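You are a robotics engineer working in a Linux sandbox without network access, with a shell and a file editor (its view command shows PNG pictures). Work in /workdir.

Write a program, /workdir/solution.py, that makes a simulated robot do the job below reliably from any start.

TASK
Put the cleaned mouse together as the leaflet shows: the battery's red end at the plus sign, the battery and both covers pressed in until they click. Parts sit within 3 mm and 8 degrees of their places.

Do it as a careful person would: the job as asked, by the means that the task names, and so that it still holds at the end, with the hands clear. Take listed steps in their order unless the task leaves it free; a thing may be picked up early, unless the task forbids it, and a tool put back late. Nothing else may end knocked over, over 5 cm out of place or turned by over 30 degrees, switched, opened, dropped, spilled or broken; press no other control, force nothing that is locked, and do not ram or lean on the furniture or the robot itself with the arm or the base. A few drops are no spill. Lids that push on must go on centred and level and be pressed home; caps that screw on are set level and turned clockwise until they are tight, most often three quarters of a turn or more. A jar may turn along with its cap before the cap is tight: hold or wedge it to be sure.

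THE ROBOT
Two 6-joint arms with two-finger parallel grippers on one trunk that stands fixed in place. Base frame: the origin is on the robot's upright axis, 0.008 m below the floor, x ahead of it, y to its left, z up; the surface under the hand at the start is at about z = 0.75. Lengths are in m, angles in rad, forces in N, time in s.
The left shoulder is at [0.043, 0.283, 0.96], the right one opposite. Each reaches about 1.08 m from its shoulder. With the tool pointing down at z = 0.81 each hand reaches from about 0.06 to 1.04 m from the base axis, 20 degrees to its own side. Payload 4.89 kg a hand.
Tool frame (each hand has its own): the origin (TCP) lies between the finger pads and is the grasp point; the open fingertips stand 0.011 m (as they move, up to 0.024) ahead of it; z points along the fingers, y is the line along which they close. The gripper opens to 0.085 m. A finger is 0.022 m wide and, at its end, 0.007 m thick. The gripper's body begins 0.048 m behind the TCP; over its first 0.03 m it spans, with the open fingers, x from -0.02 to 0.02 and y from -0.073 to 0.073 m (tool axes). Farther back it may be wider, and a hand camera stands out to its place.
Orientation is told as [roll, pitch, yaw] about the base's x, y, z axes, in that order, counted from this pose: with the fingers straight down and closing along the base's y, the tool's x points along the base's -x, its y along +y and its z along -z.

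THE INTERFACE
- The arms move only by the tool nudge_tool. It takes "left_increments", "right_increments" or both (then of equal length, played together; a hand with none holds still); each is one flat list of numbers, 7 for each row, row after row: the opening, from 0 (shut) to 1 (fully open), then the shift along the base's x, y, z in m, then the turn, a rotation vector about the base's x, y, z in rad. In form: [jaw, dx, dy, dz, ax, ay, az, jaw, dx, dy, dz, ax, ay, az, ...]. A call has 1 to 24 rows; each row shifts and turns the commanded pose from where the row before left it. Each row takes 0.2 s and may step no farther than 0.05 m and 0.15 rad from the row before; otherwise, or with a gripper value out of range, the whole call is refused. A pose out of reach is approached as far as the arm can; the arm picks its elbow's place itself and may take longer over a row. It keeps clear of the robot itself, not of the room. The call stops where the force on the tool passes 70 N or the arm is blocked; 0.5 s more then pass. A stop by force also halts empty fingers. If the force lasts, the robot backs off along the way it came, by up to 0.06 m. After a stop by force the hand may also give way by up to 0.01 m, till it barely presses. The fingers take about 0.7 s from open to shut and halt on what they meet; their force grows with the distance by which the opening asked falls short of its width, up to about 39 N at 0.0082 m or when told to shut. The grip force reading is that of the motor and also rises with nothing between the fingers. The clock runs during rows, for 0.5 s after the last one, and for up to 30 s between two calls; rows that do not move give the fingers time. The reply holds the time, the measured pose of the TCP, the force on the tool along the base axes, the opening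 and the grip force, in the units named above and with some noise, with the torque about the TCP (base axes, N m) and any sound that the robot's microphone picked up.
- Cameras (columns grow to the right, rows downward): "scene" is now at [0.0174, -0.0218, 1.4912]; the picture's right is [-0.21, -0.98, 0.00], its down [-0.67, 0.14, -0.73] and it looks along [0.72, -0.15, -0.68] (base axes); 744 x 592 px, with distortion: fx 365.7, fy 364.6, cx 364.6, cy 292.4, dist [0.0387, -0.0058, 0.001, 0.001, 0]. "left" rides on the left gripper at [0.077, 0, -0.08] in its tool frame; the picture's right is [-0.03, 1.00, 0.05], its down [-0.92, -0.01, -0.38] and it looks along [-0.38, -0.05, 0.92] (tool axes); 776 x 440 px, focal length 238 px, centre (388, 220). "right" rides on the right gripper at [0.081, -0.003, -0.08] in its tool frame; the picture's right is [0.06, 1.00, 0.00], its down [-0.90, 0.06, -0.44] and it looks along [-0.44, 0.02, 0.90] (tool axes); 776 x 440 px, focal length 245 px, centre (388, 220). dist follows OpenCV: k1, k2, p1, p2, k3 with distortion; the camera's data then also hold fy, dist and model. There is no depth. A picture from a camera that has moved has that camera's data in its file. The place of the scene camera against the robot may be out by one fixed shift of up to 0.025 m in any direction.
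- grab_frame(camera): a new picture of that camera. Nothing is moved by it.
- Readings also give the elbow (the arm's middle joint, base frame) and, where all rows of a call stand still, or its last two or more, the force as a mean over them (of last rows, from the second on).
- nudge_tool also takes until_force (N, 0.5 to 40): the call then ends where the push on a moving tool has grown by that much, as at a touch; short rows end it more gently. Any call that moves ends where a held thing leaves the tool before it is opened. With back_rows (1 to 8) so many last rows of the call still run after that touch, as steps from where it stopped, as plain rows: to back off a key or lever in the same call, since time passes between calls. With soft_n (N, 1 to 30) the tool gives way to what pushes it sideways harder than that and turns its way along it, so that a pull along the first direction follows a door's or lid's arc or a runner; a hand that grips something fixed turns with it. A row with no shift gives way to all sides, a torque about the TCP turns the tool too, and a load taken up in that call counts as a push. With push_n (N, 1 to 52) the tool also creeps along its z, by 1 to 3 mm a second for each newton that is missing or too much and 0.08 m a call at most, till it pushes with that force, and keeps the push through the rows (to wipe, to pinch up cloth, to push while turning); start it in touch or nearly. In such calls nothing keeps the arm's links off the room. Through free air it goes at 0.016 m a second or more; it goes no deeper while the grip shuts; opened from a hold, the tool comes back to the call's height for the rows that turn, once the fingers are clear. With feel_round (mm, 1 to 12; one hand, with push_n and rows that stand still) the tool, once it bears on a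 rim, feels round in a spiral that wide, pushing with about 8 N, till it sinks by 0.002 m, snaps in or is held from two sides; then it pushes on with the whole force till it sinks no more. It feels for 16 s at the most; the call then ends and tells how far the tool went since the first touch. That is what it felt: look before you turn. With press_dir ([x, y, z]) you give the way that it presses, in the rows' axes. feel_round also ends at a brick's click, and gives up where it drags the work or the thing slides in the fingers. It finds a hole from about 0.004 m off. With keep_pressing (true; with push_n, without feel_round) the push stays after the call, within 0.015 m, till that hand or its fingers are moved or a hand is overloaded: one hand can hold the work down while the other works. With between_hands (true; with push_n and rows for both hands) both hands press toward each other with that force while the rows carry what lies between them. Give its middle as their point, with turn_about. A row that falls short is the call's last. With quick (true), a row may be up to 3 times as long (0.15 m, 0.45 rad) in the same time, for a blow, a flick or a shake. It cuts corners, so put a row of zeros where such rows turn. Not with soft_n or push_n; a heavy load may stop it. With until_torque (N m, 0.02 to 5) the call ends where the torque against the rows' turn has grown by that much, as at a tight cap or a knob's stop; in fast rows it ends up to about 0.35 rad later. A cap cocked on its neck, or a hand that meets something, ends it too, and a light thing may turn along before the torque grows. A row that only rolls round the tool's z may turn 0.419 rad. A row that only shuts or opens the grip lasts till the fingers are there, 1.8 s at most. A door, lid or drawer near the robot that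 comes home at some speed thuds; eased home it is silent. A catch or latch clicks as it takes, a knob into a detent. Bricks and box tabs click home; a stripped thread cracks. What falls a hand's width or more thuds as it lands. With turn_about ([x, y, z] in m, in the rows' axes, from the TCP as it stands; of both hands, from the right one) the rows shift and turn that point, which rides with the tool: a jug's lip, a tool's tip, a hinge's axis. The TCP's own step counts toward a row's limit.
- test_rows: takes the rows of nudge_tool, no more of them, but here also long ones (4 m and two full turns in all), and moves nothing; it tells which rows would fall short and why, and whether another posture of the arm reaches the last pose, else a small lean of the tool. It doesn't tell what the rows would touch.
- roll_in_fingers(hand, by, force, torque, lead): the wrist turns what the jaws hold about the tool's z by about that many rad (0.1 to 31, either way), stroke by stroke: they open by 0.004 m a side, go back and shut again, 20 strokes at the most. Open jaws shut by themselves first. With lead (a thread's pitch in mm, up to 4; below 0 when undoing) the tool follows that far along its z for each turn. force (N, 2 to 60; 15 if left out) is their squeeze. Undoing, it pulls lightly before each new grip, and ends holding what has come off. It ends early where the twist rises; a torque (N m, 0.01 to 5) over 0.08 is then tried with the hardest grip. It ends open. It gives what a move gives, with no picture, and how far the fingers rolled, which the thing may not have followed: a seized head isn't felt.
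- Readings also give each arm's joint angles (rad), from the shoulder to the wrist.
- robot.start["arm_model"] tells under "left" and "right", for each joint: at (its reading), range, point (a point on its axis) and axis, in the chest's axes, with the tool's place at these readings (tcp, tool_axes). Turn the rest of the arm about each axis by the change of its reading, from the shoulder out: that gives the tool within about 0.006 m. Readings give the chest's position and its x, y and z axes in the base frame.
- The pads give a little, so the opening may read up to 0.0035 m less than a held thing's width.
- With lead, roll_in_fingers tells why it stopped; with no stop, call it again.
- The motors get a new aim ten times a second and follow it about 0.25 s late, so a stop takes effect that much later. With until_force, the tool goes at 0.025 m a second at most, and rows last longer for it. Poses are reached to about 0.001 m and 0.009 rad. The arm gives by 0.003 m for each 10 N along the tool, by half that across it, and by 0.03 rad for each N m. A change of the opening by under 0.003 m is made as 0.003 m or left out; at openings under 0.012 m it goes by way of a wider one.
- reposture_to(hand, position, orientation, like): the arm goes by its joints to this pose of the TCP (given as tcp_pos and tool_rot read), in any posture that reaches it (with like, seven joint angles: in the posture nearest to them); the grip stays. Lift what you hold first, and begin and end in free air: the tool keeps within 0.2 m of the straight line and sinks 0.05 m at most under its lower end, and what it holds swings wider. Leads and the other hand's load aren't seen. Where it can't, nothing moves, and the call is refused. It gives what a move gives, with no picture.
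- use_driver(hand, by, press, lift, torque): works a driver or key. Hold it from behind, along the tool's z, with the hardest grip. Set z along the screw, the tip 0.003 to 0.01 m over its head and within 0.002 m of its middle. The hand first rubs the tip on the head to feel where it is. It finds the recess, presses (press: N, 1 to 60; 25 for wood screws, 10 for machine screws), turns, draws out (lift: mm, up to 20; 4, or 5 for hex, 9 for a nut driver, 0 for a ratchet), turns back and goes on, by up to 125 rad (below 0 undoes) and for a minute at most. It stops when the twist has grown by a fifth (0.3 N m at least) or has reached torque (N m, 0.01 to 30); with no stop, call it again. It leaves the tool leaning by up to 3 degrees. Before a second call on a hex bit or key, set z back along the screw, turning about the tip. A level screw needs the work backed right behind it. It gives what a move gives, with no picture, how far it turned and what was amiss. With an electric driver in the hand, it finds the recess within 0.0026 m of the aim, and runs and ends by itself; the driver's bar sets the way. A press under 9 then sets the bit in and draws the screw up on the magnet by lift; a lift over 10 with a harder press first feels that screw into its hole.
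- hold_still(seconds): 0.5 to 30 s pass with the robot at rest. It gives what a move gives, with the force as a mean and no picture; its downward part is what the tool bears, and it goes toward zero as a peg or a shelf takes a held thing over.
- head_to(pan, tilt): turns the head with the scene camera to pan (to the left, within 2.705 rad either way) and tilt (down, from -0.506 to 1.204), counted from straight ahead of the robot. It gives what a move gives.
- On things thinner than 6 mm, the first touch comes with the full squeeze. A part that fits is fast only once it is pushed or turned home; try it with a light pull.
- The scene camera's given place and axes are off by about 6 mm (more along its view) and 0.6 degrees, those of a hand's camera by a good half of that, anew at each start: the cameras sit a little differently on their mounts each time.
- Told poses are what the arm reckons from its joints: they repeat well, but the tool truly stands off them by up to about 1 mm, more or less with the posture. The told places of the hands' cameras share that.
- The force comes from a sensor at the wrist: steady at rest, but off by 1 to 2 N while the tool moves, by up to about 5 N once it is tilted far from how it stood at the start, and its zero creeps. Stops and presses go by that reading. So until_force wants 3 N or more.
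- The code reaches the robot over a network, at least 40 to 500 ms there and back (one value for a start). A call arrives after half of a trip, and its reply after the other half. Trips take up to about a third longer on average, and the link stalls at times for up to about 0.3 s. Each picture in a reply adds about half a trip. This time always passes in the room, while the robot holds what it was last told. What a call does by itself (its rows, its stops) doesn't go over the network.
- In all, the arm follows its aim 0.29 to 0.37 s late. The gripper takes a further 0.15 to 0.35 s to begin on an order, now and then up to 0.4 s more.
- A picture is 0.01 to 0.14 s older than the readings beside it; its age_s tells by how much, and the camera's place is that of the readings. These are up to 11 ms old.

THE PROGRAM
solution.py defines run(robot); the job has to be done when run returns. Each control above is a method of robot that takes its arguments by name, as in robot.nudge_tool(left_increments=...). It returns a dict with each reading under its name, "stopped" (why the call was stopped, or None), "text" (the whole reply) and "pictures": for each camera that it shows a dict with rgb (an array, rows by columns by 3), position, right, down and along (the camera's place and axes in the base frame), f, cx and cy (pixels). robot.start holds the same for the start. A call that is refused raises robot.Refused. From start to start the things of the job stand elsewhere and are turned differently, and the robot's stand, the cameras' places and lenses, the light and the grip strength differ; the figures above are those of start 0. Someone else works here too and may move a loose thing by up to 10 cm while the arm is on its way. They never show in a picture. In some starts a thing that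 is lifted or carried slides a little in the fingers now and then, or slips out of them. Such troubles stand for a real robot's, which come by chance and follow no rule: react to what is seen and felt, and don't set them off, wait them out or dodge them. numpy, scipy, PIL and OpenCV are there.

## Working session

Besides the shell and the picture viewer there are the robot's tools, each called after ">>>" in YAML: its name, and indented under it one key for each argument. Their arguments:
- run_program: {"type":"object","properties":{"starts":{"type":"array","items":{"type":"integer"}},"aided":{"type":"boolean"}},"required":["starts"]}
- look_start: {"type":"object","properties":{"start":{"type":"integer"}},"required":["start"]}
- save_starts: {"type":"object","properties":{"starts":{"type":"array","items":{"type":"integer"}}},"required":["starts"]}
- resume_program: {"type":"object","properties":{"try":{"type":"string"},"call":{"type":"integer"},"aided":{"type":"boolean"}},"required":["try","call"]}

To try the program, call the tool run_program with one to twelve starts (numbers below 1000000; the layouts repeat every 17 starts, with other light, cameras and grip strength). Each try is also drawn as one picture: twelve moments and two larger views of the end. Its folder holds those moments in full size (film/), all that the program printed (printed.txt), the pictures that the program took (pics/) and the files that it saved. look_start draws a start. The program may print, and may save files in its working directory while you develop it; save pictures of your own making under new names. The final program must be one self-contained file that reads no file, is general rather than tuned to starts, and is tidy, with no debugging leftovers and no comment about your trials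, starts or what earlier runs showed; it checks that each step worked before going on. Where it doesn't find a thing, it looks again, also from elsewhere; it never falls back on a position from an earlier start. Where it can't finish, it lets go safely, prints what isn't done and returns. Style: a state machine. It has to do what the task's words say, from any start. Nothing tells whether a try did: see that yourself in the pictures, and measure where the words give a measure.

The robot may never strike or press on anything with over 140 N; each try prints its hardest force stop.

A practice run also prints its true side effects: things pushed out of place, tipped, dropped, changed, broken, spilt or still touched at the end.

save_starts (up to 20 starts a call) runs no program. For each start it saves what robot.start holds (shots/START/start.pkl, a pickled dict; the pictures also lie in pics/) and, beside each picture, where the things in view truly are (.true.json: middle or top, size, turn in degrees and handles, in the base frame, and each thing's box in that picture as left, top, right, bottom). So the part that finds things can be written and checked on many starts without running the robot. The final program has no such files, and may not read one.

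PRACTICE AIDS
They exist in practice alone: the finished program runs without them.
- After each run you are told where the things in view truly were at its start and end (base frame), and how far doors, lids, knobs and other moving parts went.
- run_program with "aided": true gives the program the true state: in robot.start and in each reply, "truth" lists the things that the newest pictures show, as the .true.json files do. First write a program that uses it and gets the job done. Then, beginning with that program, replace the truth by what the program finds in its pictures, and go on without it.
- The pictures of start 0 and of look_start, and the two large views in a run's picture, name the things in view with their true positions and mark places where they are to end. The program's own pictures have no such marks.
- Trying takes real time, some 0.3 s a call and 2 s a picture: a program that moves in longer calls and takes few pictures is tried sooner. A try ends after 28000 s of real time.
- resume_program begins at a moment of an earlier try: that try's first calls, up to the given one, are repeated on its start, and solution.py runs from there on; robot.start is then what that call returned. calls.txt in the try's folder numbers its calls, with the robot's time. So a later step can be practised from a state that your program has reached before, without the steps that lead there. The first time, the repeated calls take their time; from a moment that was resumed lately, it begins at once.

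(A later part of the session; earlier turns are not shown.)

View /workdir/view/s223.png

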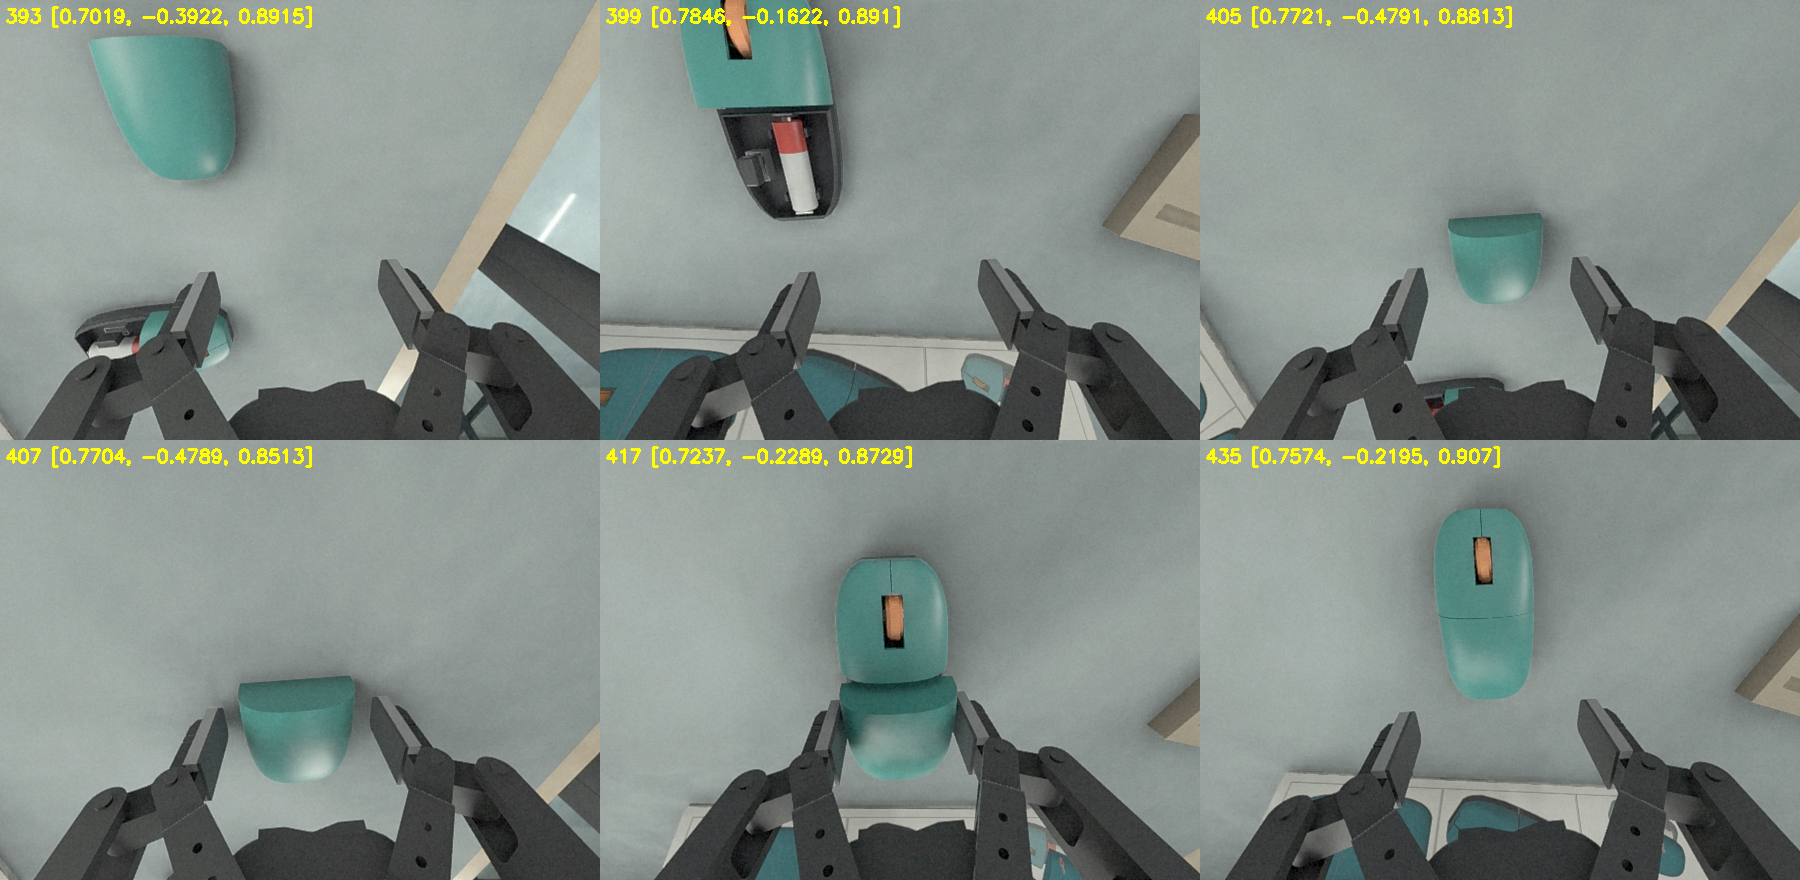

